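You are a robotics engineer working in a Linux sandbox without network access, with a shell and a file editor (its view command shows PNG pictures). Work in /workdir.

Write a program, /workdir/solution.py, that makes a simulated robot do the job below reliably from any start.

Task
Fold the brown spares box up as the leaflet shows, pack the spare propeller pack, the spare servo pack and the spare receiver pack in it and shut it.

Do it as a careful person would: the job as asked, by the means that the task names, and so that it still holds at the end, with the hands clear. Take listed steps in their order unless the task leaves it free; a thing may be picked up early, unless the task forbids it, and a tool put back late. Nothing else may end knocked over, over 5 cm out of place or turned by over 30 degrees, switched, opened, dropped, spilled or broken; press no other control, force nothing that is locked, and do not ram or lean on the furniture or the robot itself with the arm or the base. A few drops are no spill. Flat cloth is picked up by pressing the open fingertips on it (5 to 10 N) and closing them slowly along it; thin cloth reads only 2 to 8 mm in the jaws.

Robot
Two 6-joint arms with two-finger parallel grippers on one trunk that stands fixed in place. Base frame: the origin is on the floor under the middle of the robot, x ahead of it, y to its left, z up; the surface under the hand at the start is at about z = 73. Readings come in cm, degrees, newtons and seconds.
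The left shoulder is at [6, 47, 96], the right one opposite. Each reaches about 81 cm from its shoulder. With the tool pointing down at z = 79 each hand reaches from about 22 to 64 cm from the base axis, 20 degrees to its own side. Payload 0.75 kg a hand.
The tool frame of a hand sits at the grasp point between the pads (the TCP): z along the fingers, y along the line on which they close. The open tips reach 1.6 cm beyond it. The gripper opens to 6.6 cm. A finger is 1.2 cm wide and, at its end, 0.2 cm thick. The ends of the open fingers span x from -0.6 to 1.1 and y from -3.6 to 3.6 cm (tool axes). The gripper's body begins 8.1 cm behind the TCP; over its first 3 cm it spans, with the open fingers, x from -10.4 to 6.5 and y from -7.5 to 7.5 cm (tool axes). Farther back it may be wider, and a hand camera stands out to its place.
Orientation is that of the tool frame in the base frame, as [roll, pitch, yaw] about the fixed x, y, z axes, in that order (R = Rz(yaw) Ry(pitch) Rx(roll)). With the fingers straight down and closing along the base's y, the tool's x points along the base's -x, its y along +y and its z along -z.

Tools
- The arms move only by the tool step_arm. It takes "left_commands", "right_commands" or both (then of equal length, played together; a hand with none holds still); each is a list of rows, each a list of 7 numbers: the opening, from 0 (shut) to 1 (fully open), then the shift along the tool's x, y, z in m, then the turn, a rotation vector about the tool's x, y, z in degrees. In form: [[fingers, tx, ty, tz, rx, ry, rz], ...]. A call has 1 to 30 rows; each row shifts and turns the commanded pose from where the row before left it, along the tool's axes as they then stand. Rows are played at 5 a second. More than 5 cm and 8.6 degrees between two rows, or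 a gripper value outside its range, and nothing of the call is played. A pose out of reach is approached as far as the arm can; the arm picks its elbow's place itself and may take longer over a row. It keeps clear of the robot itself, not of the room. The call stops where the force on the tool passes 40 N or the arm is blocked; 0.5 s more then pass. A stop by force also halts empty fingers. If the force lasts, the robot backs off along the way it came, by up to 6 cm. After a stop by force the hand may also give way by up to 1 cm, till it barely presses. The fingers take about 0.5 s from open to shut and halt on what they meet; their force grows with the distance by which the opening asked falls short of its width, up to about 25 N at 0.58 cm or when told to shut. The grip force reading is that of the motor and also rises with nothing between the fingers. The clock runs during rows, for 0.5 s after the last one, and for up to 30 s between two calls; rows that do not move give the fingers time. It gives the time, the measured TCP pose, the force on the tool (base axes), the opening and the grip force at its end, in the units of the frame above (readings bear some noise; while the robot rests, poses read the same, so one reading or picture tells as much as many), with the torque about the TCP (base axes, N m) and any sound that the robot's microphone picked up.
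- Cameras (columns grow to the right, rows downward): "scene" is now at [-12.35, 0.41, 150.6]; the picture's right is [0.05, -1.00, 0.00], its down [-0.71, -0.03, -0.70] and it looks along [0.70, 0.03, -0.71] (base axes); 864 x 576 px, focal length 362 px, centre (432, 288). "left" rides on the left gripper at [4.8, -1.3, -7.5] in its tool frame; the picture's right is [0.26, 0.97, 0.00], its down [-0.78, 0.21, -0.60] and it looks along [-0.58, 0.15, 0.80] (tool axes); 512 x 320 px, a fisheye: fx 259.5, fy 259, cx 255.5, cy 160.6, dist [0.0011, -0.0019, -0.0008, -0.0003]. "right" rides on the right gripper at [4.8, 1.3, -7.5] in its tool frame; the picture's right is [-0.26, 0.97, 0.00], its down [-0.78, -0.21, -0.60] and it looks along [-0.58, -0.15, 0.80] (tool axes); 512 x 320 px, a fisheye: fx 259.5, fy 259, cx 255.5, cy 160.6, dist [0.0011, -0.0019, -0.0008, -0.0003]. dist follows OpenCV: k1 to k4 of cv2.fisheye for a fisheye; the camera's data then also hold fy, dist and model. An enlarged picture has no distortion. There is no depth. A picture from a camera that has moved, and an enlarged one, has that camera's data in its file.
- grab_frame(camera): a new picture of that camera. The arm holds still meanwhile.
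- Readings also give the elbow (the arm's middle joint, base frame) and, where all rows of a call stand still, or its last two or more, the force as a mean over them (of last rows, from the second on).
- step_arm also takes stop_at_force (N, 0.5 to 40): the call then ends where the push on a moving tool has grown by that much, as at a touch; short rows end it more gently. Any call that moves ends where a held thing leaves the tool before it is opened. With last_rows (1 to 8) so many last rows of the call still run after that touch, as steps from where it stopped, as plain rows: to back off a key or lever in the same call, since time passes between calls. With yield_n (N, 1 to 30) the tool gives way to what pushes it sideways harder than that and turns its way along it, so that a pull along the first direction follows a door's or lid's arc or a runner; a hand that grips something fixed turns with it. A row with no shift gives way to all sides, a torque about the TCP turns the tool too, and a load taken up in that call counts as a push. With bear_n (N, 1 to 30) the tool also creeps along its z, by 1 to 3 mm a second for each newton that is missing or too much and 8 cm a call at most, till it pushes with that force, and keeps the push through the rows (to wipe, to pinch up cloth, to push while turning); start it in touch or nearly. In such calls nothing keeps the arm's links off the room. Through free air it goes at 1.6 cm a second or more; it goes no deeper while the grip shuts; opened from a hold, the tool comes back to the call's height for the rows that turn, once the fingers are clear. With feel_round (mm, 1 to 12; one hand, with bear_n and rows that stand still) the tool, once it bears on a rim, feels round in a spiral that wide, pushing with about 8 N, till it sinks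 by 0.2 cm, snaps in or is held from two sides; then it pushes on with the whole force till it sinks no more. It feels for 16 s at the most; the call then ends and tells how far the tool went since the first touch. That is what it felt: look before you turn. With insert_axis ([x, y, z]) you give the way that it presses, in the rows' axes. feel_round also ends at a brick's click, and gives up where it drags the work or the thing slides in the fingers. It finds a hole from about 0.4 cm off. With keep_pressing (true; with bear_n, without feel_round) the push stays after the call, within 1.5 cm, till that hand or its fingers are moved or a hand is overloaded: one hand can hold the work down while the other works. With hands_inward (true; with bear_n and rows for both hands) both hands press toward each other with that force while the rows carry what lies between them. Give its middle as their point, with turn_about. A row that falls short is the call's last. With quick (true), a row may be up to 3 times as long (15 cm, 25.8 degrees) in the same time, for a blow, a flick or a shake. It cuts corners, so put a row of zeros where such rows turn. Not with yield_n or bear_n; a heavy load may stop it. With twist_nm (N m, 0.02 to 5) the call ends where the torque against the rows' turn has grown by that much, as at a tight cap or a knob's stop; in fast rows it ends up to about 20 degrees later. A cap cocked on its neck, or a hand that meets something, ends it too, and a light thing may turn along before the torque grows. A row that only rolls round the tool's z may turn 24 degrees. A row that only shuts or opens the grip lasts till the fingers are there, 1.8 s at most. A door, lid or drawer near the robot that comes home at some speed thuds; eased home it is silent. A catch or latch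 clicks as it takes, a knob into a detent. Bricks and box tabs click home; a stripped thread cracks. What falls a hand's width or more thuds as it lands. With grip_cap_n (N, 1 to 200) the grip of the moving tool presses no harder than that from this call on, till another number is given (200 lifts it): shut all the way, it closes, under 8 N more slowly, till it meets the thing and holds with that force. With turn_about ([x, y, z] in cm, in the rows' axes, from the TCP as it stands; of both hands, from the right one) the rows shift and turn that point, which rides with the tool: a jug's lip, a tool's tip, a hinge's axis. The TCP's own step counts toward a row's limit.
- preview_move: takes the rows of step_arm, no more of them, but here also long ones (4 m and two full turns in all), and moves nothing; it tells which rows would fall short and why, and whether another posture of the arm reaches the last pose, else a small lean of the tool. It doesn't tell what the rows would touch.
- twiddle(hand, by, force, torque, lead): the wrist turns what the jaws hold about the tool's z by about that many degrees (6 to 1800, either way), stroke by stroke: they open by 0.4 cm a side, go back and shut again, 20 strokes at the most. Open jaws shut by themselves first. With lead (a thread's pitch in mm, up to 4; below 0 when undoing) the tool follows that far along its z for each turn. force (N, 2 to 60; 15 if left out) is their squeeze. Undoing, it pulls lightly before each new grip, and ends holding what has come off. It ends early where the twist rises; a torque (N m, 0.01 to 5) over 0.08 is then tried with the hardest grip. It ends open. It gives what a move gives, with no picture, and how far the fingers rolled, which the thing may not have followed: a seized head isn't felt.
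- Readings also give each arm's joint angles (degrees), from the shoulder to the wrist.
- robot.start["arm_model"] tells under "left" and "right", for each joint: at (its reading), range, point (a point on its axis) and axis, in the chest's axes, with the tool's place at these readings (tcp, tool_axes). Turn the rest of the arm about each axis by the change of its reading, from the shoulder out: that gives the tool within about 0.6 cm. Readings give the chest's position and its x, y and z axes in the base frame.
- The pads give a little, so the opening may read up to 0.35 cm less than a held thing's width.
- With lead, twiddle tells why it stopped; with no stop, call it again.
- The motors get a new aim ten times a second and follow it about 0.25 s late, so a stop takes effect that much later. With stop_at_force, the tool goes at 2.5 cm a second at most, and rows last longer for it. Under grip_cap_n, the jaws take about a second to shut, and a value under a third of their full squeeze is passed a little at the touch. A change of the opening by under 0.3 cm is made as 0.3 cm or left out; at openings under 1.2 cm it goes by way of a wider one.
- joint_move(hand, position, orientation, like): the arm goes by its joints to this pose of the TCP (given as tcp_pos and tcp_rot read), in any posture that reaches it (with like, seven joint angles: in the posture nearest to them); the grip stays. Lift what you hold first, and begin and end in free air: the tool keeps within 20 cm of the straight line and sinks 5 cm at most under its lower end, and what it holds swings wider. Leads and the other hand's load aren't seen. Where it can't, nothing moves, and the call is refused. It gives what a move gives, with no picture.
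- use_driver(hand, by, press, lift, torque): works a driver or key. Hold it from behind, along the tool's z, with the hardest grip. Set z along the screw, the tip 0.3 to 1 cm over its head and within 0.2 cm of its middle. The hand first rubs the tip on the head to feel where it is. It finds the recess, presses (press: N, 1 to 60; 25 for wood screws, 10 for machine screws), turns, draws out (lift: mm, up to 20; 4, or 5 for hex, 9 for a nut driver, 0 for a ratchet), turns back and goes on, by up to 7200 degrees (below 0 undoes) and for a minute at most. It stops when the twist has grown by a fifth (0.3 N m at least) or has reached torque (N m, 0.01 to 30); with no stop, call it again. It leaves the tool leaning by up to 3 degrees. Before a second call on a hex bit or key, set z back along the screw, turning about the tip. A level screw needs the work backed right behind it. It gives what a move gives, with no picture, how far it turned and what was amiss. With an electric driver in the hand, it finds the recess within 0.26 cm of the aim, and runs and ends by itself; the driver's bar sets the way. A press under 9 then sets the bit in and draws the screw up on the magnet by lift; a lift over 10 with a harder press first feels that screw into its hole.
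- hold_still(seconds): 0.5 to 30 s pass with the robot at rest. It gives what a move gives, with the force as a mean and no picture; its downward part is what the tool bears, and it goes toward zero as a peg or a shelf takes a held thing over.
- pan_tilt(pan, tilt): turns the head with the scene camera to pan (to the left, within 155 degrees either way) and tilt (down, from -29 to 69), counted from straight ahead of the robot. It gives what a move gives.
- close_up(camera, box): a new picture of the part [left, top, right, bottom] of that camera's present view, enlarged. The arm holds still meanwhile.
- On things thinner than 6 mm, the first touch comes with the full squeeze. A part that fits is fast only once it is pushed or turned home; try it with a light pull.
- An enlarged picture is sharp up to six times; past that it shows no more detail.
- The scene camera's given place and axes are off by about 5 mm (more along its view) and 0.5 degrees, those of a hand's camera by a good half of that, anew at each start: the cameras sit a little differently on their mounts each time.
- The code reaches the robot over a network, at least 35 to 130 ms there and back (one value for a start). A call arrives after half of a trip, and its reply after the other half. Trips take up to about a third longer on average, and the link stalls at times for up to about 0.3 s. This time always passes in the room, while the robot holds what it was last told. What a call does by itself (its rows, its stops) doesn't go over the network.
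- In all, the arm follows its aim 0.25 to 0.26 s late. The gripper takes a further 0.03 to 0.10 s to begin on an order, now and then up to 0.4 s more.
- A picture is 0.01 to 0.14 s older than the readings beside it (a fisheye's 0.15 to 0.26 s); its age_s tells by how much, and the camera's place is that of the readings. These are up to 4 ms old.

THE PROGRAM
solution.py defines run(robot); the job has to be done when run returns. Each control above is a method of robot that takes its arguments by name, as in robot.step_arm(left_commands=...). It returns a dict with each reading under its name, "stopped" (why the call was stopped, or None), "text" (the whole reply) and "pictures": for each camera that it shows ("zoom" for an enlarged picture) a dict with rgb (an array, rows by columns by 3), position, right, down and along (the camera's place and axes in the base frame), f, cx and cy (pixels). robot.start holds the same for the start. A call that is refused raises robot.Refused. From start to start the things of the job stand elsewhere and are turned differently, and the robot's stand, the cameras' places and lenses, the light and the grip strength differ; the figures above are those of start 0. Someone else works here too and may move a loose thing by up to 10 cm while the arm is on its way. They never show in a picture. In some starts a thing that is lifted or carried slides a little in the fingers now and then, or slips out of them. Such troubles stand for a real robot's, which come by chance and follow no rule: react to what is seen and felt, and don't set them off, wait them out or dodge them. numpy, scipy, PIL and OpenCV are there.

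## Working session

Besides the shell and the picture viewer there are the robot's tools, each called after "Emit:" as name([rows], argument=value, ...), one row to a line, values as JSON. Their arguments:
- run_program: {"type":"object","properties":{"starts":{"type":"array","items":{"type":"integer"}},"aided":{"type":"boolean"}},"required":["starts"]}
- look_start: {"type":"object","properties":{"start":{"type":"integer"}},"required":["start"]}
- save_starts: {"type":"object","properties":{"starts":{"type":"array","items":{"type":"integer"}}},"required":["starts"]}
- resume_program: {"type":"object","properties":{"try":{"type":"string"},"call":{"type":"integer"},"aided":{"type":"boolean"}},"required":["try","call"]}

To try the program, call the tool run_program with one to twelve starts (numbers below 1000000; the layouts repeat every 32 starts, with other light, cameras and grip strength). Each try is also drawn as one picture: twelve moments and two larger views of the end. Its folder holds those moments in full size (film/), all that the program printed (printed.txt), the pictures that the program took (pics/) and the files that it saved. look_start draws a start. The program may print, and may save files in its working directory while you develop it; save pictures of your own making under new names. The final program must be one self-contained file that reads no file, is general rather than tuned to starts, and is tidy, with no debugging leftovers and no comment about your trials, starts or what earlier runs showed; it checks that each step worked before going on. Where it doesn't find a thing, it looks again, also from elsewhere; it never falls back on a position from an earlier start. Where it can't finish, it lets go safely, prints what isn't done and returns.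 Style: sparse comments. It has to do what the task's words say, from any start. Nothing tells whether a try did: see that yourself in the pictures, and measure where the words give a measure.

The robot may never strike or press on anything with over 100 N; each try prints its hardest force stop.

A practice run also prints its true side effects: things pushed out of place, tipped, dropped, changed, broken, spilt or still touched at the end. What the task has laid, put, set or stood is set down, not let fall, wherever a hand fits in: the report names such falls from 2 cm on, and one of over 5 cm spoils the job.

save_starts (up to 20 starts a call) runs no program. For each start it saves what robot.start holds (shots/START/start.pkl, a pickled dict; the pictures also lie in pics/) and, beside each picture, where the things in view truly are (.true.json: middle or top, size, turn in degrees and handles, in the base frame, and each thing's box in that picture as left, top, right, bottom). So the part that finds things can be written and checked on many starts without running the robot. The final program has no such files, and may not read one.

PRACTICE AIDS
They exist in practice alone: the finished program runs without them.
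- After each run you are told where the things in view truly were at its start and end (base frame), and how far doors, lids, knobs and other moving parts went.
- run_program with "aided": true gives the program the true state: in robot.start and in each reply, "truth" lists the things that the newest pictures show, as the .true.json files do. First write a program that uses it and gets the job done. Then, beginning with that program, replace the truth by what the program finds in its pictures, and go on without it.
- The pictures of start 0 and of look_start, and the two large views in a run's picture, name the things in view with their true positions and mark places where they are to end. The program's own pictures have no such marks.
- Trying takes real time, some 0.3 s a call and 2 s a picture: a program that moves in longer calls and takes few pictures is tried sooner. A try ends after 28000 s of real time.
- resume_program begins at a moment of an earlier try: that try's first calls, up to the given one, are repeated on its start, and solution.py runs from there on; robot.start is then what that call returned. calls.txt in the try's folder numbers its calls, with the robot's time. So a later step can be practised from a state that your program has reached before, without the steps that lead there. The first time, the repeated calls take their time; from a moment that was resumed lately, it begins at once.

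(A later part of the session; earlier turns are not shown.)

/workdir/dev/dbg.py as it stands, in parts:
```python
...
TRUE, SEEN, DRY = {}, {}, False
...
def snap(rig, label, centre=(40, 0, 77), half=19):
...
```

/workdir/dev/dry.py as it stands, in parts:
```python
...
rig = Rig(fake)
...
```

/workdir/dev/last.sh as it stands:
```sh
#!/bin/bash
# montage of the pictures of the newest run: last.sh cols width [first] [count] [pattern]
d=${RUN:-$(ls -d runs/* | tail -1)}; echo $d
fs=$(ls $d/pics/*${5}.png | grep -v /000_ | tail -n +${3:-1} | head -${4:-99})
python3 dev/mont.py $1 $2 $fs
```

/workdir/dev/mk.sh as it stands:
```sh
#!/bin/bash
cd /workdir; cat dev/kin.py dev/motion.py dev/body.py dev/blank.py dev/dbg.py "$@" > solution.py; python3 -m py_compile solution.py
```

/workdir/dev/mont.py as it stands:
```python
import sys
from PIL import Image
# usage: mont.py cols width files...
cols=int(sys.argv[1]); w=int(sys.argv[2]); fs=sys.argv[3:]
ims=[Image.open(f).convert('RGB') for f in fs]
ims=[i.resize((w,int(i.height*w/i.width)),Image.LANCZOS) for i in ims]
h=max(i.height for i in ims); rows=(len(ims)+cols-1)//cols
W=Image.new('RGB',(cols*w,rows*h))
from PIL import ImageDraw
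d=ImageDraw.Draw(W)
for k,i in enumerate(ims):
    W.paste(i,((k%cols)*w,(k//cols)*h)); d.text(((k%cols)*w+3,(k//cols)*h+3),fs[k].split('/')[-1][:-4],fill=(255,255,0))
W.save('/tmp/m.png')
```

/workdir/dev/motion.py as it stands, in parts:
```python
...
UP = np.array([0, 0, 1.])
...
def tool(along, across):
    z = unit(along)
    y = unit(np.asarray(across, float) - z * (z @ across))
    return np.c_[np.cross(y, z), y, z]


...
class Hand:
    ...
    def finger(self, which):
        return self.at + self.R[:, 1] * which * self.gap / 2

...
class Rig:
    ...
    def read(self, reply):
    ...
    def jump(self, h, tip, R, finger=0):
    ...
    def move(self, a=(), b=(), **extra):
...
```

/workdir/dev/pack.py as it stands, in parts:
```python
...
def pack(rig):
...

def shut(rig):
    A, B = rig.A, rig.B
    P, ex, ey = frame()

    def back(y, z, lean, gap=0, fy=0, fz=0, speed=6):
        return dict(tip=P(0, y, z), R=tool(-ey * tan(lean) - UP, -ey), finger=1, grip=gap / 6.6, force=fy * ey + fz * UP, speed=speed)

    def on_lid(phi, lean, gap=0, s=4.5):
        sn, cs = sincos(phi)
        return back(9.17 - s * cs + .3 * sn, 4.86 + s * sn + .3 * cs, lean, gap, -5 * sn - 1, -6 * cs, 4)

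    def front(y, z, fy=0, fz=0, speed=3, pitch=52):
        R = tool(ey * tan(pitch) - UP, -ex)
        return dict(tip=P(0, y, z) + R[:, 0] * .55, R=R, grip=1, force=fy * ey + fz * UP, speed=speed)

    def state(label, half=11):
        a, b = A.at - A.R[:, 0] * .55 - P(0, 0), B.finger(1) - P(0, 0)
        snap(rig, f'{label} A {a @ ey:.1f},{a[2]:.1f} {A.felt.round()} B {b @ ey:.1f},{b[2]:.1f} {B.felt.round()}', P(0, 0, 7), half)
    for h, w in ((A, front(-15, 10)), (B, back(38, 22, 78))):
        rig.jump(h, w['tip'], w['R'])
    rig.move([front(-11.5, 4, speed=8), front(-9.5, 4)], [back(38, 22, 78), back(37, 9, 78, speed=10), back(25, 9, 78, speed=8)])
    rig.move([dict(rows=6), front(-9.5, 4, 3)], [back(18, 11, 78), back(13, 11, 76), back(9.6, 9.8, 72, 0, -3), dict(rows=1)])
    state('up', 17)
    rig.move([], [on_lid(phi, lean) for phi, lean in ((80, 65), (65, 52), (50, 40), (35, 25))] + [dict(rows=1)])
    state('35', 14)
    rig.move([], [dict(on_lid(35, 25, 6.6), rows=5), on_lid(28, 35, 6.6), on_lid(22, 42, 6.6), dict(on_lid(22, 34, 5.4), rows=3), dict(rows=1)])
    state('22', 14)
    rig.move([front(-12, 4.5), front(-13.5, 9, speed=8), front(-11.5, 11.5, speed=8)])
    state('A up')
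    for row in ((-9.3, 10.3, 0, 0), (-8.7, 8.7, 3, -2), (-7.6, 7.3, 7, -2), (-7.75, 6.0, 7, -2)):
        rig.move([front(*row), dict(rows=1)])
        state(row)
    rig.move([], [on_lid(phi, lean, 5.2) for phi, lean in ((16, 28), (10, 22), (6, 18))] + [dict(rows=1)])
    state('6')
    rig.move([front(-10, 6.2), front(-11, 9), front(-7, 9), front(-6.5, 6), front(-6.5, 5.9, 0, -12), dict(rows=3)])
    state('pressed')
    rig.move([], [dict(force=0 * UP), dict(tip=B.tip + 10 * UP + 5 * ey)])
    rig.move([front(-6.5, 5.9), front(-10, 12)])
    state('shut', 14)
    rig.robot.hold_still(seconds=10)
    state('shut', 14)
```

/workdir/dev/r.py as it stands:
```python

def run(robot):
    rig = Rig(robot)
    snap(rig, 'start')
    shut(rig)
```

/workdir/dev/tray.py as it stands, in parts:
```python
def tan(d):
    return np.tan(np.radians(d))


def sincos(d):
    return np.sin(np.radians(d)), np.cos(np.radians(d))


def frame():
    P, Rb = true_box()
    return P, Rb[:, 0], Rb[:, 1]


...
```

View /tmp/m.png

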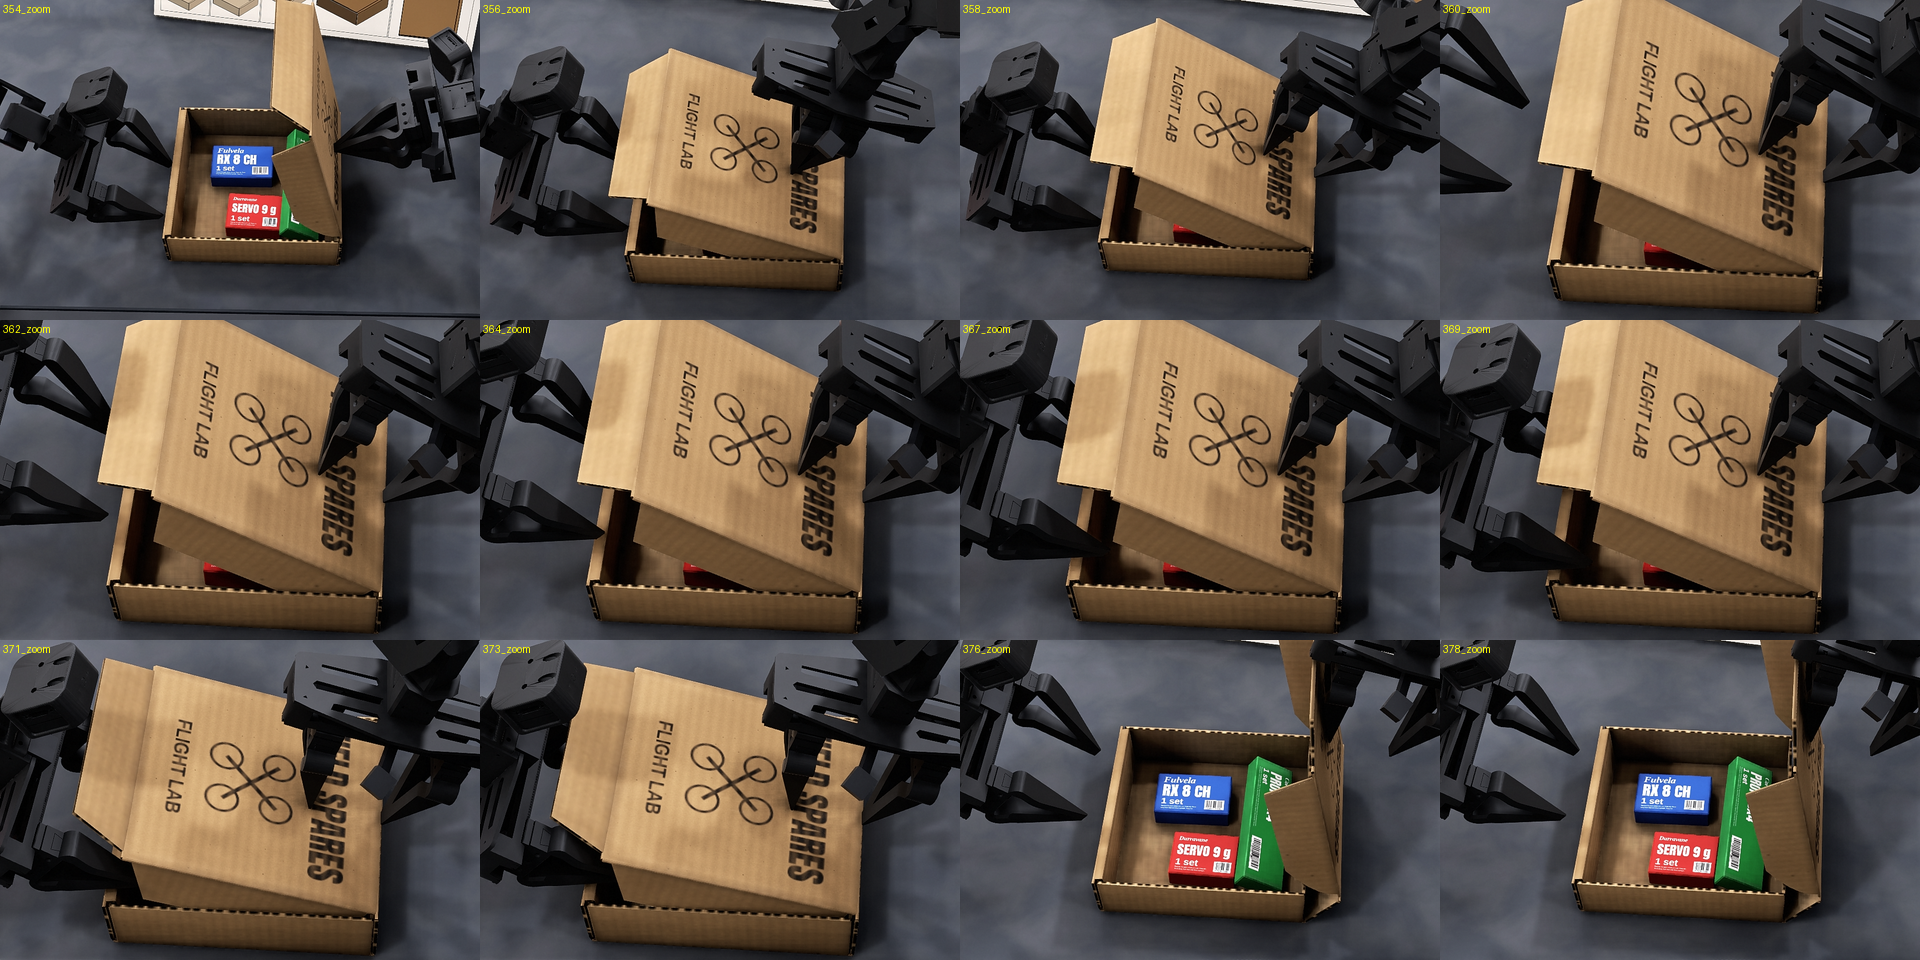

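```bash
cd /workdir
python3 - <<'E'
s=open('dev/pack.py').read()
s=s[:s.index('def shut')]+'''def shut(rig):
    A, B = rig.A, rig.B
    P, ex, ey = frame()

    def back(y, z, lean, fy=0, fz=0, speed=6):
        return dict(tip=P(0, y, z), R=tool(-ey * tan(lean) - UP, -ey), grip=0, force=fy * ey + fz * UP, speed=speed)

    def on_lid(phi, lean, s=5):
        sn, cs = sincos(phi)
        return back(9.17 - s * cs + .3 * sn, 4.86 + s * sn + .3 * cs, lean, -5 * sn, -6 * cs, 4)

    def front(y, z, fy=0, fz=0, speed=3, pitch=45):
        return dict(tip=P(0, y - .7, z), R=tool(ey * tan(pitch) - UP, -ey), grip=0, force=fy * ey + fz * UP, speed=speed)

    def opening():
        return np.degrees(np.arcsin((TRUE['brown spares box lid']['centre'][2] - 77.86) / 8.65)) if not DRY else 20

    def state(label, half=11):
        snap(rig, '', P(0, 0, 7), half)
        Q = frame()[0]
        a, b = A.at - Q(0, 0), B.at - Q(0, 0)
        print(f'   {label} phi {opening():.0f} A {a @ ey + .7:.1f},{a[2]:.1f} {A.felt.round()} B {b @ ey:.1f},{b[2]:.1f} {B.felt.round()}')
    for h, w in ((A, front(-15, 10)), (B, back(38, 22, 78))):
        rig.jump(h, w['tip'], w['R'])
    rig.move([front(-11.5, 3.8, speed=8), front(-9.7, 3.8)], [back(38, 22, 78), back(37, 9, 78, speed=10), back(25, 9, 78, speed=8)])
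    rig.move([dict(rows=6), front(-9.6, 3.8, 2)], [back(18, 11, 78), back(13, 11, 76), back(9.6, 10, 72, -3), dict(rows=1)])
    rig.move([], [on_lid(phi, lean) for phi, lean in ((80, 65), (65, 52), (50, 40), (35, 25), (27, 18))] + [dict(rows=1)])
    state('27', 14)
    rig.move([front(-12, 4.5), front(-15, 9, speed=8), front(-13, 14, speed=8)])
    state('A up')
    aim = 27
    for _ in range(3):
        if abs(opening() - 20) < 2:
            break
        aim += .8 * (20 - opening())
        rig.move([], [on_lid(aim, 18), dict(rows=1)])
        state(aim)
    P, ex, ey = frame()
    rig.move([front(-9.1, 13, speed=6), front(-9.1, 9.5, 0, -2), front(-8.9, 8.9, 1, -2), dict(rows=1)])
    state('A on')
    rig.move([], [dict(force=0 * UP), dict(tip=B.tip + 1.5 * UP), back(11, 7, 30), back(11, 4, 40), back(9.5, 3.8, 40, -2, speed=3), dict(rows=1)])
    state('B behind')
    for row in ((-8.3, 8.2, 5, -2), (-7.5, 7.3, 9, -2), (-7.6, 5.4, 9, -2)):
        rig.move([front(*row), dict(rows=1)], [back(9.5, 3.8, 40, 1 - row[2]), dict(rows=1)])
        state(row)
    rig.move([front(-8.3, 5.4, 0, -3), dict(rows=1)], [back(9.5, 3.8, 40), back(11, 4, 40), back(11, 9, 30), back(-2, 10, 35)])
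    state('B over')
    rig.move([dict(rows=6), front(-10.5, 5.8), front(-14, 10, speed=8)], [back(-2, 7.2, 35, 0, -2, 3), dict(rows=4)])
    state('A off')
    rig.move([], [back(-2.3, 5, 20, 0, -4, 3), back(-2.3, 5, 20, 0, -12, 3), dict(rows=3)])
    state('pressed')
    rig.move([], [dict(force=0 * UP), dict(tip=B.tip + 12 * UP + 12 * ey)])
    state('shut', 14)
    rig.robot.hold_still(seconds=10)
    state('shut', 14)
'''
open('dev/pack.py','w').write(s)
E
dev/mk.sh dev/tray.py dev/back.py dev/pack.py dev/r.py; python3 dev/dry.py 37.3,5.3,181 'shut(rig)'
```

```text
j A q1<19 q3 -72>-72 q4 44..44 q5 38..38 | d 24.9 plat 16.5 low 11.0 far 45
j B q1<17 q3 73>73 q4 88..88 q5 -52..-52 | d 52.1 plat 18.6 low 16.5 far 45
m A q1<32 q3 -74>-86 q4 39..43 q5 40..50 B q1<40 q3 73>96 q4 76..88 q5 -73..-52 | d 35.6 plat 16.6 low 3.5 far 48
m A q1<32 q3 -86>-86 q4 39..39 q5 48..48 B q1<40 q3 97>110 q4 58..75 q5 -72..-60 | d 20.7 plat 16.6 low 3.8 far 47
m B q1<43 q3 108>15 q4 34..53 q5 -56..43 | d 12.1 plat 17.0 low 6.2 far 47
m A q1<31 q3 -86>-66 q4 39..45 q5 26..49 | d 12.5 plat 16.6 low 4.9 far 46
m A q1<23 q3 -67>-77 q4 39..44 q5 24..34 | d 11.3 plat 16.6 low 9.9 far 45
m B q1<43 q3 15>69 q4 31..53 q5 -19..44 | d 11.3 plat 17.0 low 5.8 far 47
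m A q1<25 q3 -77>-78 q4 39..39 q5 35..35 B q1<38 q3 69>69 q4 31..31 q5 -17..-17 | d 18.7 plat 16.7 low 5.8 far 47
m A q1<27 q3 -79>-80 q4 38..38 q5 36..37 B q1<38 q3 69>69 q4 31..31 q5 -17..-17 | d 17.8 plat 16.7 low 5.8 far 47
m A q1<30 q3 -81>-84 q4 37..38 q5 38..42 B q1<38 q3 69>69 q4 31..31 q5 -17..-17 | d 17.6 plat 16.7 low 5.8 far 47
m A q1<30 q3 -84>-84 q4 38..38 q5 42..42 B q1<45 q3 69>32 q4 31..41 q5 -19..32 | d 8.0 plat 16.7 low 5.8 far 47
m A q1<29 q3 -84>-72 q4 38..44 q5 37..44 B q1<47 q3 33>35 q4 38..41 q5 29..31 | d 7.1 plat 16.6 low 6.4 far 46
m B q1<57 q3 28>14 q4 42..56 q5 35..49 | d 9.9 plat 14.2 low 10.4 far 46
m B q1<57 q3 14>16 q4 54..57 q5 40..49 | d 9.9 plat 14.2 low 10.8 far 46
```

```bash
cd /workdir && sed -i 's/back(-2.3, 5, 20, 0, -4, 3), back(-2.3, 5, 20, 0, -12, 3)/back(-2, 5, 32, 0, -4, 3), back(-2, 5, 32, 0, -12, 3)/' dev/pack.py && dev/mk.sh dev/tray.py dev/back.py dev/pack.py dev/r.py
```

```text
(no output)
```

Emit:
resume_program(try="052_start1", call=293, aided=true)

```text
start 1: the program ran to its end; ended at 541 s after 30 calls; force stops 0; side effects: none; picture: runs/054_start1/film.png
truly, at the start (base frame, cm): brown spares box middle [43.8, 7.8, 73.1], turned -174.0 degrees; spare propeller pack middle [42.7, -34.8, 73.9], turned -165.0 degrees; brown spares box inside top [43.8, 7.6, 73.3], turned -174.0 degrees; spare servo pack middle [37.0, 32.9, 74.0], turned 39.0 degrees; spare receiver pack middle [47.3, 41.4, 74.0], turned 45.0 degrees; brown spares box inner wall middle [42.1, 24.6, 73.1], turned to 0.0 degrees (shut 90.0, open 0.0); brown spares box wall top middle [42.4, 22.0, 73.1], turned to -0.0 degrees (shut 90.0, open 0.0); brown spares box front wall middle [42.6, 19.3, 73.1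], turned to -0.0 degrees (shut 90.0, open 0.0); brown spares box left front ear middle [53.6, 20.6, 73.1], turned to -0.0 degrees (shut 90.0, open 0.0); brown spares box right front ear middle [31.7, 18.4, 73.1], turned to -0.0 degrees (shut 90.0, open 0.0); brown spares box right back ear middle [34.0, -4.7, 73.1], turned to 0.0 degrees (shut 90.0, open 0.0); brown spares box left side middle [54.8, 8.9, 73.1], turned to 0.0 degrees (shut 90.0, open 0.0); brown spares box right side middle [32.8, 6.7, 73.1], turned to 0.0 degrees (shut 90.0, open 0.0); brown spares box right lid wing middle [36.1, -15.9, 73.1], turned to 0.0 degrees (shut 90.0, open 0.0); brown spares box back wall middle [44.9, -3.7, 73.1], turned to -0.0 degrees (shut 90.0, open 0.0); brown spares box lid middle [46.0, -14.6, 73.1], turned to 0.0 degrees (shut 90.0, open 0.0)
truly, at the end (base frame, cm): brown spares box middle [37.1, 19.2, 73.1], turned 180.0 degrees; spare propeller pack middle [37.1, 14.2, 74.2], turned -179.0 degrees; brown spares box inside top [37.1, 19.0, 73.3], turned 180.0 degrees; spare servo pack middle [33.5, 19.3, 74.3], turned -92.0 degrees; spare receiver pack middle [40.4, 20.8, 74.3], turned -90.0 degrees; brown spares box wall top middle [37.1, 28.0, 77.9], turned to 78.6 degrees (shut 90.0, open 0.0); brown spares box inner wall middle [37.1, 27.7, 75.7], turned to 100.4 degrees (shut 90.0, open 0.0); brown spares box front wall middle [37.1, 28.4, 75.5], turned to 89.5 degrees (shut 90.0, open 0.0); brown spares box right side middle [28.4, 19.2, 75.5], turned to 90.1 degrees (shut 90.0, open 0.0); brown spares box left side middle [45.8, 19.1, 75.5], turned to 88.7 degrees (shut 90.0, open 0.0); brown spares box lid middle [37.0, 7.7, 85.4], turned to 44.2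 degrees (shut 90.0, open 0.0); brown spares box right lid wing middle [28.7, 9.6, 85.6], turned to 87.8 degrees (shut 90.0, open 0.0); brown spares box right back ear middle [31.0, 10.4, 75.5], turned to 89.9 degrees (shut 90.0, open 0.0); brown spares box left lid wing middle [45.4, 9.5, 85.6], turned to 82.3 degrees (shut 90.0, open 0.0); brown spares box left back ear middle [43.1, 10.3, 75.6], turned to 89.3 degrees (shut 90.0, open 0.0); brown spares box back wall middle [37.0, 8.5, 75.0], turned to 50.4 degrees (shut 90.0, open 0.0)
truly, parts that move: brown spares box inner wall turns from 90 (shut) to 0 (open) degrees: 0 at the start, 0 to 100.4 on the way, 100.4 at the end; brown spares box wall top turns from 90 (shut) to 0 (open) degrees: -0 at the start, -0 to 78.6 on the way, 78.6 at the end; brown spares box front wall turns from 90 (shut) to 0 (open) degrees: -0 at the start, -0 to 89.5 on the way, 89.5 at the end; brown spares box left front ear turns from 90 (shut) to 0 (open) degrees: -0 at the start, -0 to -0 on the way, -0 at the end; brown spares box right front ear turns from 90 (shut) to 0 (open) degrees: -0 at the start, -0 to 89.6 on the way, 89.6 at the end; brown spares box right back ear turns from 90 (shut) to 0 (open) degrees: 0 at the start, 0 to 90.1 on the way, 89.9 at the end; brown spares box left side turns from 90 (shut) to 0 (open) degrees: 0 at the start, 0 to 88.7 on the way, 88.7 at the end; brown spares box right side turns from 90 (shut) to 0 (open) degrees: 0 at the start, 0 to 90.2 on the way, 90.1 at the end
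start box 37.3,5.3,-179 rs=90 ls=89 top=79 iw=100 rbe=90 lbe=89 bw=35 rw=88 lw=82 flap=52
 box 37.4,5.3,-179 rfe=90 fw=90 bw=90 lid=66 lw=87 flap=50
   27 phi 23 A -9.3,3.8 [-1.  2.  2.] B 4.6,7.1 [-4. -5.  4.]
 box 37.4,5.3,-179 lid=68
   A up phi 22 A -13.1,13.9 [-0.  0. -4.] B 4.5,6.9 [-2. -3.  3.]
 box 37.3,5.0,-179 lid=72 flap=59
   A on phi 18 A -9.3,8.8 [-4.  4.  2.] B 4.3,6.8 [-1. -2.  2.]
 box 37.3,5.3,-178 flap=67
   B behind phi 18 A -8.9,8.8 [-3.  3.  3.] B 9.7,3.7 [-3. -6.  3.]
 box 37.2,5.5,-179 lid=76 flap=86
   (-8.3, 8.2, 5, -2) phi 14 A -8.0,8.0 [-4. 10.  6.] B 9.7,3.7 [-3. -9.  3.]
 box 36.5,6.5,-179 bw=86 lid=72 flap=128
   (-7.5, 7.3, 9, -2) phi 22 A -5.3,7.5 [-4.  4.  4.] B 9.9,3.9 [-3. -6.  2.]
 box 36.6,6.5,-180 lid=77 flap=126
   (-7.6, 5.4, 9, -2) phi 17 A -5.5,5.6 [-4.  6.  5.] B 9.9,3.9 [-3. -7.  2.]
 box 36.9,15.7,-180 bw=67 lid=49 lw=83
   B over phi 58 A 2.0,5.1 [ 2. -2. -2.] B 8.6,10.0 [-5. -7.  1.]
 box 36.9,17.1,-179 lid=53 flap=54
   A off phi 56 A -2.2,10.0 [ 4. -2. -3.] B 9.8,7.0 [ 1. -1.  3.]
 box 37.1,19.2,180 bw=49 lid=51
   pressed phi 58 A -0.1,10.0 [ 3. -2. -3.] B 12.8,2.6 [ 1. -0.  2.]
 box 37.1,19.2,180 lid=44
   shut phi 61 A -0.1,10.1 [ 3. -1. -2.] B 23.8,16.9 [ 5.  5. -2.]
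 box 37.1,19.2,180 
   shut phi 61 A -0.1,10.1 [ 3. -1. -2.] B 23.8,16.9 [ 5.  5. -2.]
```

```bash
cd /workdir && dev/last.sh 4 480 4 12 zoom
```

```text
runs/054_start1
```

View /tmp/m.png

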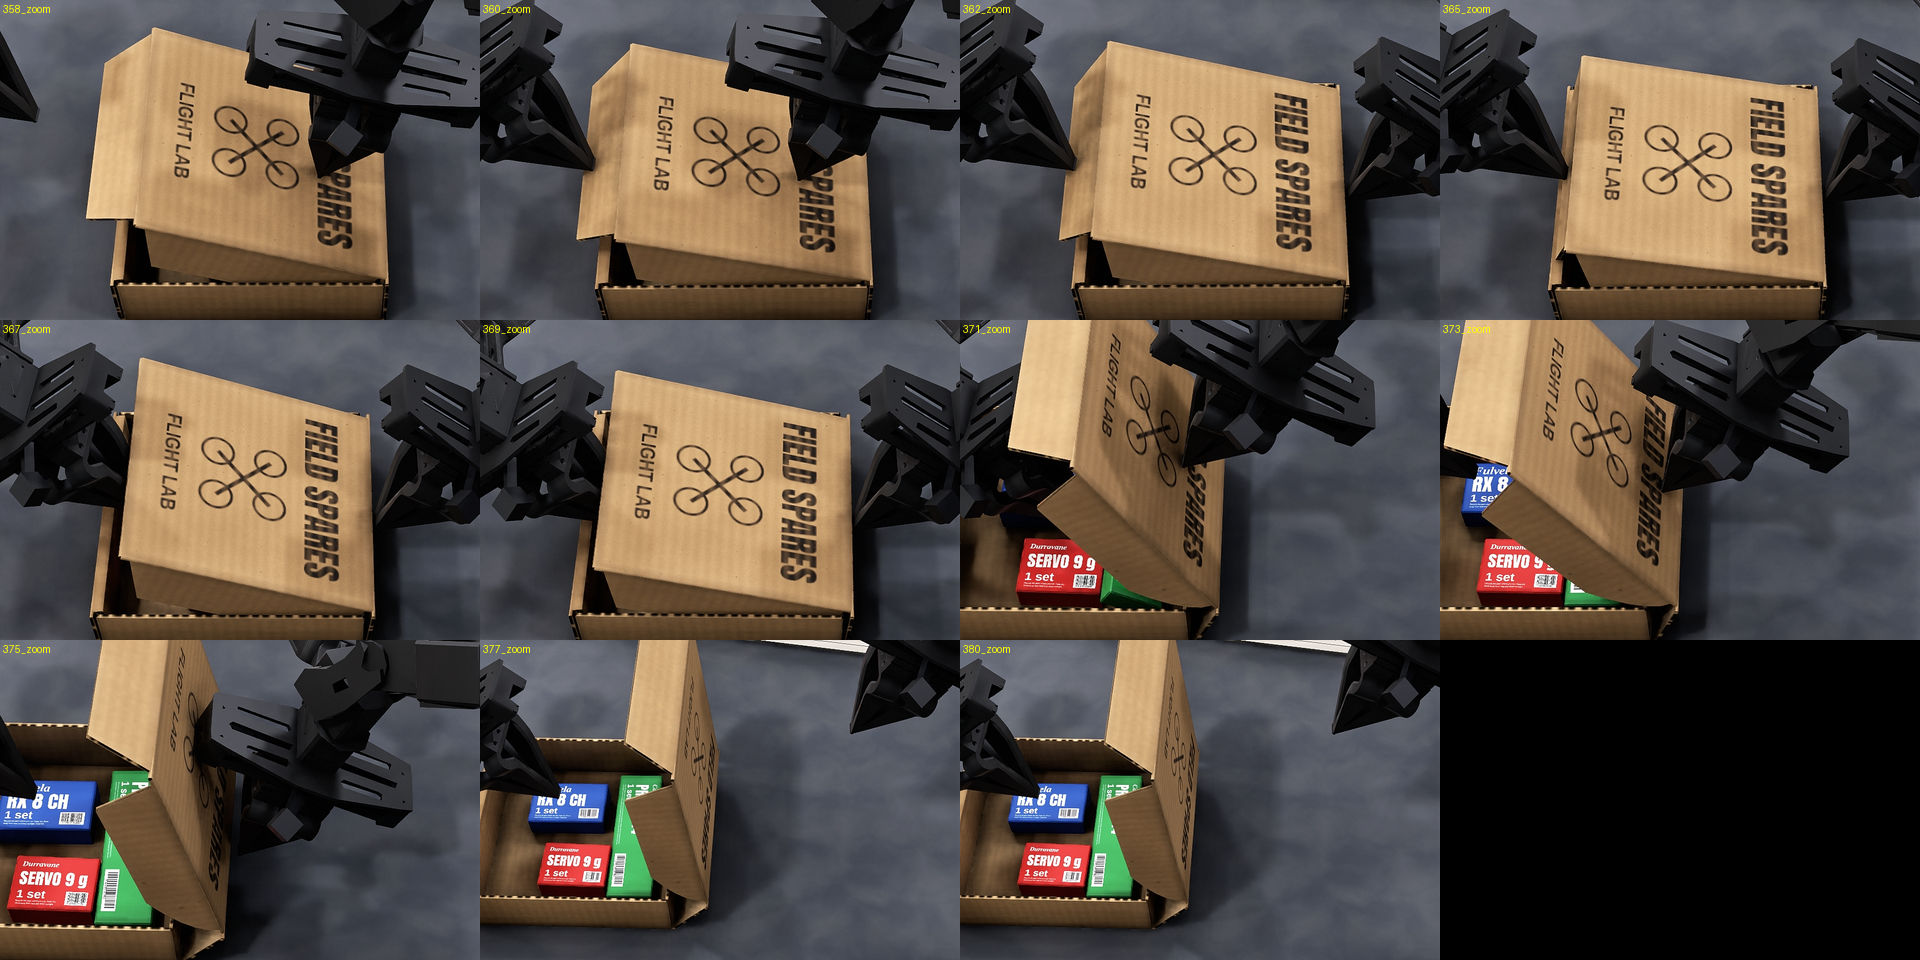

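```bash
cd /workdir
python3 - <<'E'
s=open('dev/pack.py').read()
s=s.replace("""    def front(y, z, fy=0, fz=0, speed=3, pitch=45):
        return dict(tip=P(0, y - .7, z), R=tool(ey * tan(pitch) - UP, -ey), grip=0, force=fy * ey + fz * UP, speed=speed)
""","""    def front(y, z, fy=0, fz=0, speed=3, pitch=48, gap=2.9, finger=1):
        return dict(tip=P(0, y - .5, z), R=tool(ey * tan(pitch) - UP, -ey), grip=gap / 6.6, finger=finger, force=fy * ey + fz * UP, speed=speed)
""")
s=s.replace("a, b = A.at - Q(0, 0)","a, b = A.finger(1) - Q(0, 0)").replace("a @ ey + .7","a @ ey + .5")
s=s.replace("[front(-11.5, 3.8, speed=8), front(-9.7, 3.8)]","[front(-11.5, 3.8, speed=8, gap=0), front(-9.9, 3.8, gap=0)]").replace("front(-9.6, 3.8, 2)]","front(-9.8, 3.8, 2, gap=0)]")
s=s.replace("front(-12, 4.5), front(-15, 9, speed=8)","front(-12, 4.5, gap=0), front(-16, 9, speed=8)")
s=s.replace("front(-9.1, 13, speed=6), front(-9.1, 9.5, 0, -2), front(-8.9, 8.9, 1, -2)","front(-9.4, 13, speed=6), front(-9.4, 9.8, 0, -1), front(-9.2, 9.1, 1, -2)")
a=s.index("    for row in ((-8.3, 8.2"); b=s.index("    state('shut', 14)")
s=s[:a]+"""    for row in ((-8.6, 8.5, 2, -2), (-8.0, 7.7, 4, -2), (-7.7, 6.6, 4, -2), (-7.9, 5.3, 4, -3)):
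        rig.move([front(*row), dict(rows=1)], [back(9.5, 3.8, 40, min(-2, -row[2])), dict(rows=1)])
        state(row)
    rig.move([front(-6.3, 7.4, 1, -3, finger=-1), front(-6.3, 7.4, 0, -3, 3, 25, 4.5, -1), dict(rows=1)], [back(9.5, 3.8, 40, -1)])
    state('swung')
    rig.move([front(-6.5, 5.2, 0, -4, 3, 25, 4.5, -1), front(-6.5, 5.2, 0, -10, 3, 25, 4.5, -1), dict(rows=3)])
    state('pressed')
    rig.move([dict(force=0 * UP), dict(tip=A.tip + 10 * UP - 5 * ey)], [dict(force=0 * UP), back(12, 4, 40), back(16, 12, 40)])
"""+s[b:]
open('dev/pack.py','w').write(s)
E
dev/mk.sh dev/tray.py dev/back.py dev/pack.py dev/r.py; python3 dev/dry.py 37.3,5.3,181 'shut(rig)' | tail -4
```

```text
m A q1<30 q3 -86>-87 q4 39..39 q5 42..44 B q1<38 q3 69>69 q4 31..31 q5 -17..-17 | d 16.1 plat 16.7 low 5.8 far 47
m A q1<30 q3 -87>-37 q4 32..40 q5 -9..44 B q1<38 q3 69>69 q4 31..31 q5 -17..-17 | d 15.4 plat 16.7 low 5.8 far 47
m A q1<28 q3 -38>-40 q4 31..33 q5 -8..-5 | d 15.4 plat 16.7 low 9.1 far 46
m A q1<28 q3 -40>-31 q4 31..45 q5 -12..-5 B q1<38 q3 69>58 q4 31..39 q5 -21..-10 | d 15.5 plat 16.7 low 5.8 far 47
```

Emit:
resume_program(try="052_start1", call=293, aided=true)

```text
start 1: the program ran to its end; ended at 534 s after 30 calls; force stops 0; side effects: none; picture: runs/055_start1/film.png
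truly, at the start (base frame, cm): brown spares box middle [43.8, 7.8, 73.1], turned -174.0 degrees; spare propeller pack middle [42.7, -34.8, 73.9], turned -165.0 degrees; brown spares box inside top [43.8, 7.6, 73.3], turned -174.0 degrees; spare servo pack middle [37.0, 32.9, 74.0], turned 39.0 degrees; spare receiver pack middle [47.3, 41.4, 74.0], turned 45.0 degrees; brown spares box inner wall middle [42.1, 24.6, 73.1], turned to 0.0 degrees (shut 90.0, open 0.0); brown spares box wall top middle [42.4, 22.0, 73.1], turned to -0.0 degrees (shut 90.0, open 0.0); brown spares box front wall middle [42.6, 19.3, 73.1], turned to -0.0 degrees (shut 90.0, open 0.0); brown spares box left front ear middle [53.6, 20.6, 73.1], turned to -0.0 degrees (shut 90.0, open 0.0); brown spares box right front ear middle [31.7, 18.4, 73.1], turned to -0.0 degrees (shut 90.0, open 0.0); brown spares box right back ear middle [34.0, -4.7, 73.1], turned to 0.0 degrees (shut 90.0, open 0.0); brown spares box left side middle [54.8, 8.9, 73.1], turned to 0.0 degrees (shut 90.0, open 0.0); brown spares box right side middle [32.8, 6.7, 73.1], turned to 0.0 degrees (shut 90.0, open 0.0); brown spares box right lid wing middle [36.1, -15.9, 73.1], turned to 0.0 degrees (shut 90.0, open 0.0); brown spares box back wall middle [44.9, -3.7, 73.1], turned to -0.0 degrees (shut 90.0, open 0.0); brown spares box lid middle [46.0, -14.6, 73.1], turned to 0.0 degrees (shut 90.0, open 0.0)
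truly, at the end (base frame, cm): brown spares box middle [36.9, 8.8, 73.1], turned 177.0 degrees; spare propeller pack middle [36.8, 3.9, 74.2], turned 176.0 degrees; brown spares box inside top [36.9, 8.6, 73.3], turned 177.0 degrees; spare servo pack middle [33.5, 9.2, 74.3], turned -94.0 degrees; spare receiver pack middle [40.3, 10.4, 74.3], turned -93.0 degrees; brown spares box wall top middle [37.4, 17.6, 77.8], turned to 94.0 degrees (shut 90.0, open 0.0); brown spares box lid flap middle [37.3, 16.7, 77.9], turned to 90.2 degrees (shut 90.0, open 0.0); brown spares box front wall middle [37.4, 18.0, 75.5], turned to 89.4 degrees (shut 90.0, open 0.0); brown spares box inner wall middle [37.4, 17.3, 75.5], turned to 85.1 degrees (shut 90.0, open 0.0); brown spares box lid middle [36.9, 8.0, 78.8], turned to 86.7 degrees (shut 90.0, open 0.0); brown spares box back wall middle [36.4, -0.5, 75.5], turned to 86.7 degrees (shut 90.0, open 0.0); brown spares box left back ear middle [42.5, -0.4, 75.5], turned to 89.4 degrees (shut 90.0, open 0.0); brown spares box right back ear middle [30.5, 0.3, 75.5], turned to 89.4 degrees (shut 90.0, open 0.0); brown spares box right lid wing middle [28.6, 8.9, 77.0], turned to 87.9 degrees (shut 90.0, open 0.0); brown spares box left lid wing middle [45.2, 8.1, 77.0], turned to 87.7 degrees (shut 90.0, open 0.0); brown spares box right side middle [28.3, 9.2, 75.5], turned to 90.1 degrees (shut 90.0, open 0.0)
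truly, parts that move: brown spares box inner wall turns from 90 (shut) to 0 (open) degrees: 0 at the start, 0 to 100.4 on the way, 85.1 at the end; brown spares box wall top turns from 90 (shut) to 0 (open) degrees: -0 at the start, -0 to 94 on the way, 94 at the end; brown spares box front wall turns from 90 (shut) to 0 (open) degrees: -0 at the start, -0 to 90.5 on the way, 89.4 at the end; brown spares box left front ear turns from 90 (shut) to 0 (open) degrees: -0 at the start, -0 to -0 on the way, -0 at the end; brown spares box right front ear turns from 90 (shut) to 0 (open) degrees: -0 at the start, -0 to 90 on the way, 89.6 at the end; brown spares box right back ear turns from 90 (shut) to 0 (open) degrees: 0 at the start, 0 to 90.1 on the way, 89.4 at the end; brown spares box left side turns from 90 (shut) to 0 (open) degrees: 0 at the start, 0 to 88.7 on the way, 88.7 at the end; brown spares box right side turns from 90 (shut) to 0 (open) degrees: 0 at the start, 0 to 90.2 on the way, 90.1 at the end
start box 37.3,5.3,-179 rs=90 ls=89 top=79 iw=100 rbe=90 lbe=89 bw=35 rw=88 lw=82 flap=52
 box 37.4,5.3,-179 rfe=90 fw=90 bw=90 lid=67 lw=87 flap=50
   27 phi 23 A -9.5,3.8 [0. 1. 1.] B 4.5,7.0 [-4. -6.  3.]
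 box 37.4,5.3,-179 
   A up phi 22 A -13.1,14.1 [ 1.  1. -4.] B 4.5,7.0 [-4. -4.  4.]
 box 37.4,5.3,-179 lid=71 flap=62
   A on phi 18 A -9.3,9.0 [-3.  2.  2.] B 4.6,6.8 [-2. -3.  2.]
 box 37.4,5.4,-179 flap=66
   B behind phi 19 A -9.2,9.0 [-2.  3.  3.] B 9.6,3.8 [-5. -5.  2.]
 box 37.4,5.4,-179 flap=76
   (-8.6, 8.5, 2, -2) phi 18 A -8.8,8.4 [-4.  5.  4.] B 9.6,3.8 [-4. -7.  3.]
 box 37.4,5.4,-179 lid=76 flap=93
   (-8.0, 7.7, 4, -2) phi 14 A -8.1,7.5 [-4.  6.  4.] B 9.6,3.8 [-3. -8.  2.]
 box 37.4,5.4,-179 lid=80 flap=106
   (-7.7, 6.6, 4, -2) phi 10 A -7.8,6.3 [-4.  8.  4.] B 9.6,3.8 [-4. -8.  3.]
 box 37.4,5.5,-179 lid=83 flap=108
   (-7.9, 5.3, 4, -3) phi 7 A -7.8,5.4 [-0.  5.  6.] B 9.7,3.8 [-3. -8.  2.]
 box 37.1,8.0,178 bw=87 lid=87 flap=90
   swung phi 6 A -7.8,5.3 [-1.  0. -3.] B 12.1,3.8 [-3. -3.  2.]
 box 37.1,8.0,178 top=94 iw=85 flap=105
   pressed phi 5 A -7.3,4.7 [-8.  5. 34.] B 12.1,3.8 [-2. -2.  2.]
 box 36.9,8.8,177 flap=90
   shut phi 6 A -12.1,13.0 [ 3. -1. -2.] B 19.6,11.9 [ 4.  3. -3.]
 box 36.9,8.8,177 
   shut phi 6 A -12.1,13.0 [ 3. -1. -2.] B 19.6,11.9 [ 4.  3. -3.]
```

```bash
cd /workdir && dev/last.sh 4 480 5 12 zoom
```

```text
runs/055_start1
```

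View /tmp/m.png

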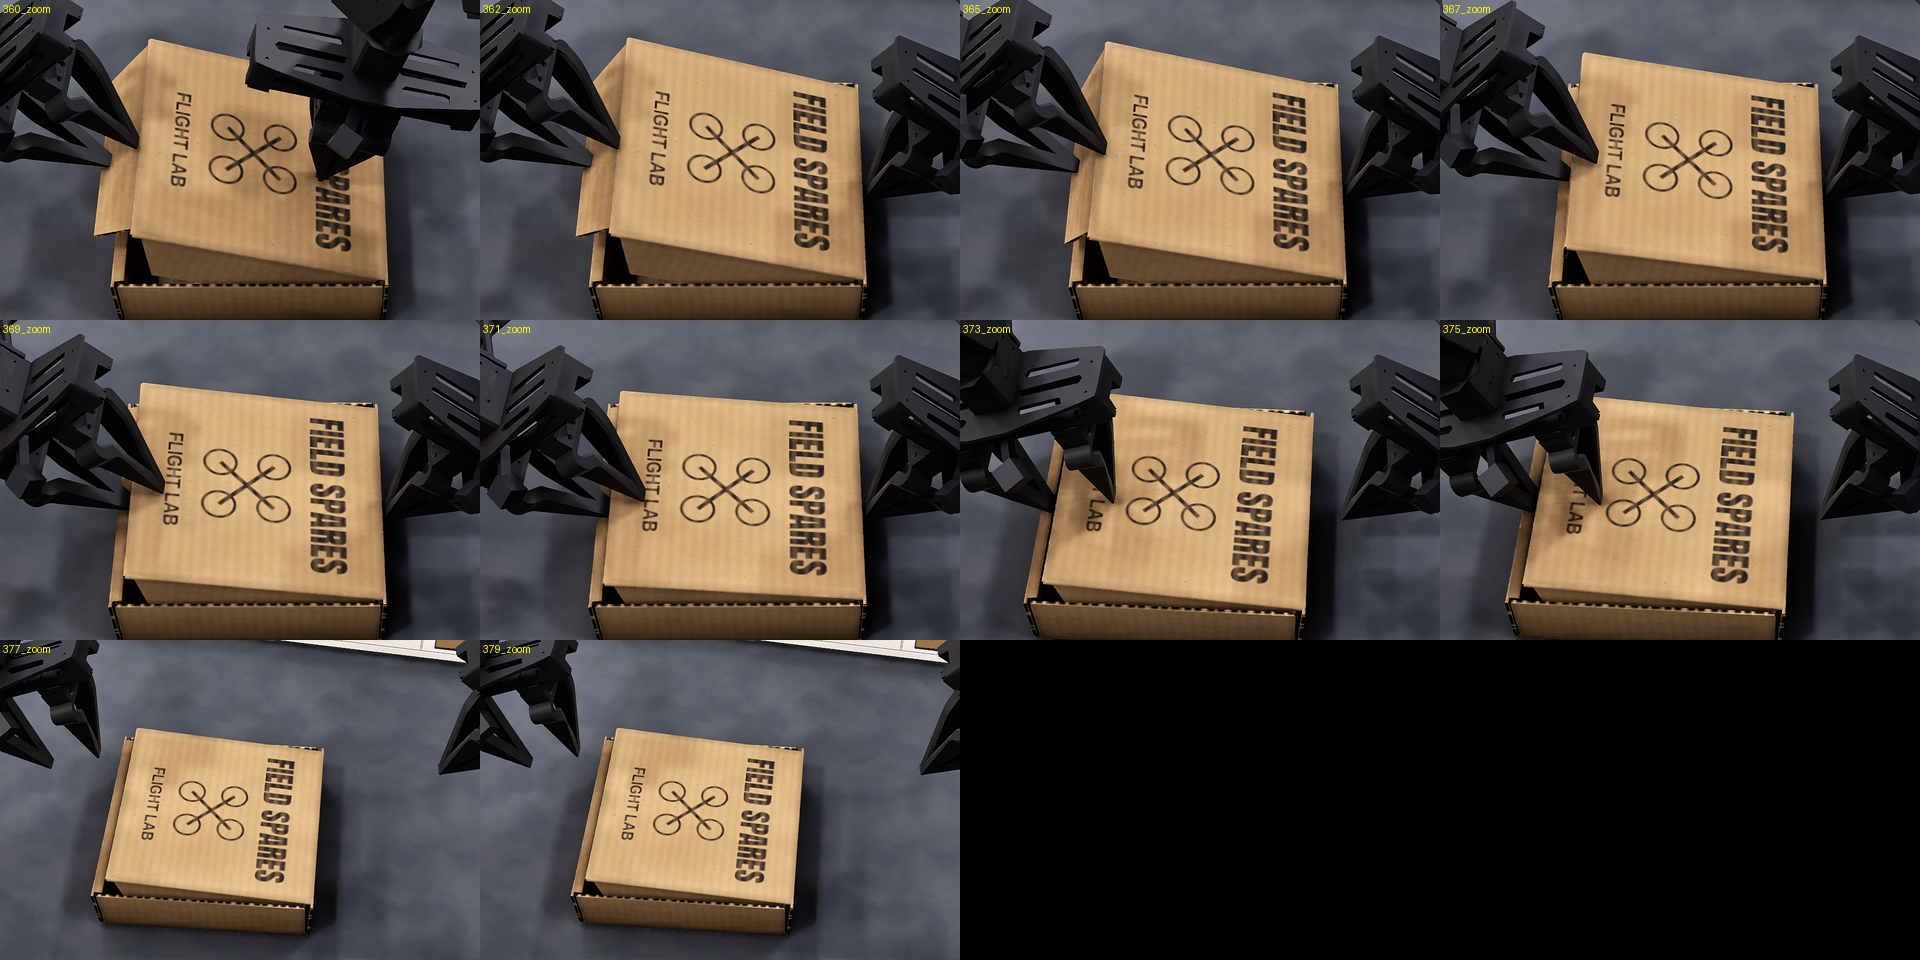

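```bash
cd /workdir
python3 - <<'E'
s=open('dev/pack.py').read()
s=s.replace("((-8.6, 8.5, 2, -2), (-8.0, 7.7, 4, -2), (-7.7, 6.6, 4, -2), (-7.9, 5.3, 4, -3))","((-8.6, 8.5, 2, -2), (-8.0, 7.7, 4, -2), (-7.9, 6.6, 4, -2), (-8.1, 5.7, 3, -3))")
a=s.index("    rig.move([front(-6.3, 7.4, 1"); b=s.index("    rig.move([dict(force=0 * UP), dict(tip=A.tip + 10")
s=s[:a]+"""    rig.move([front(-8.6, 6), front(-10.5, 8), front(-10.5, 10, gap=0, pitch=20), front(-5.5, 9, gap=0, pitch=20)], [back(9.8, 3.8, 40, -1)])
    state('off')
    rig.move([front(-5.5, 5.2, 0, -3, 3, 20, 0), dict(rows=2)])
    state('down')
    rig.move([front(-5.5, 5.2, 0, -9, 3, 20, 0), dict(rows=3)])
    state('pressed')
"""+s[b:]
open('dev/pack.py','w').write(s)
E
dev/mk.sh dev/tray.py dev/back.py dev/pack.py dev/r.py
```

```text
(no output)
```

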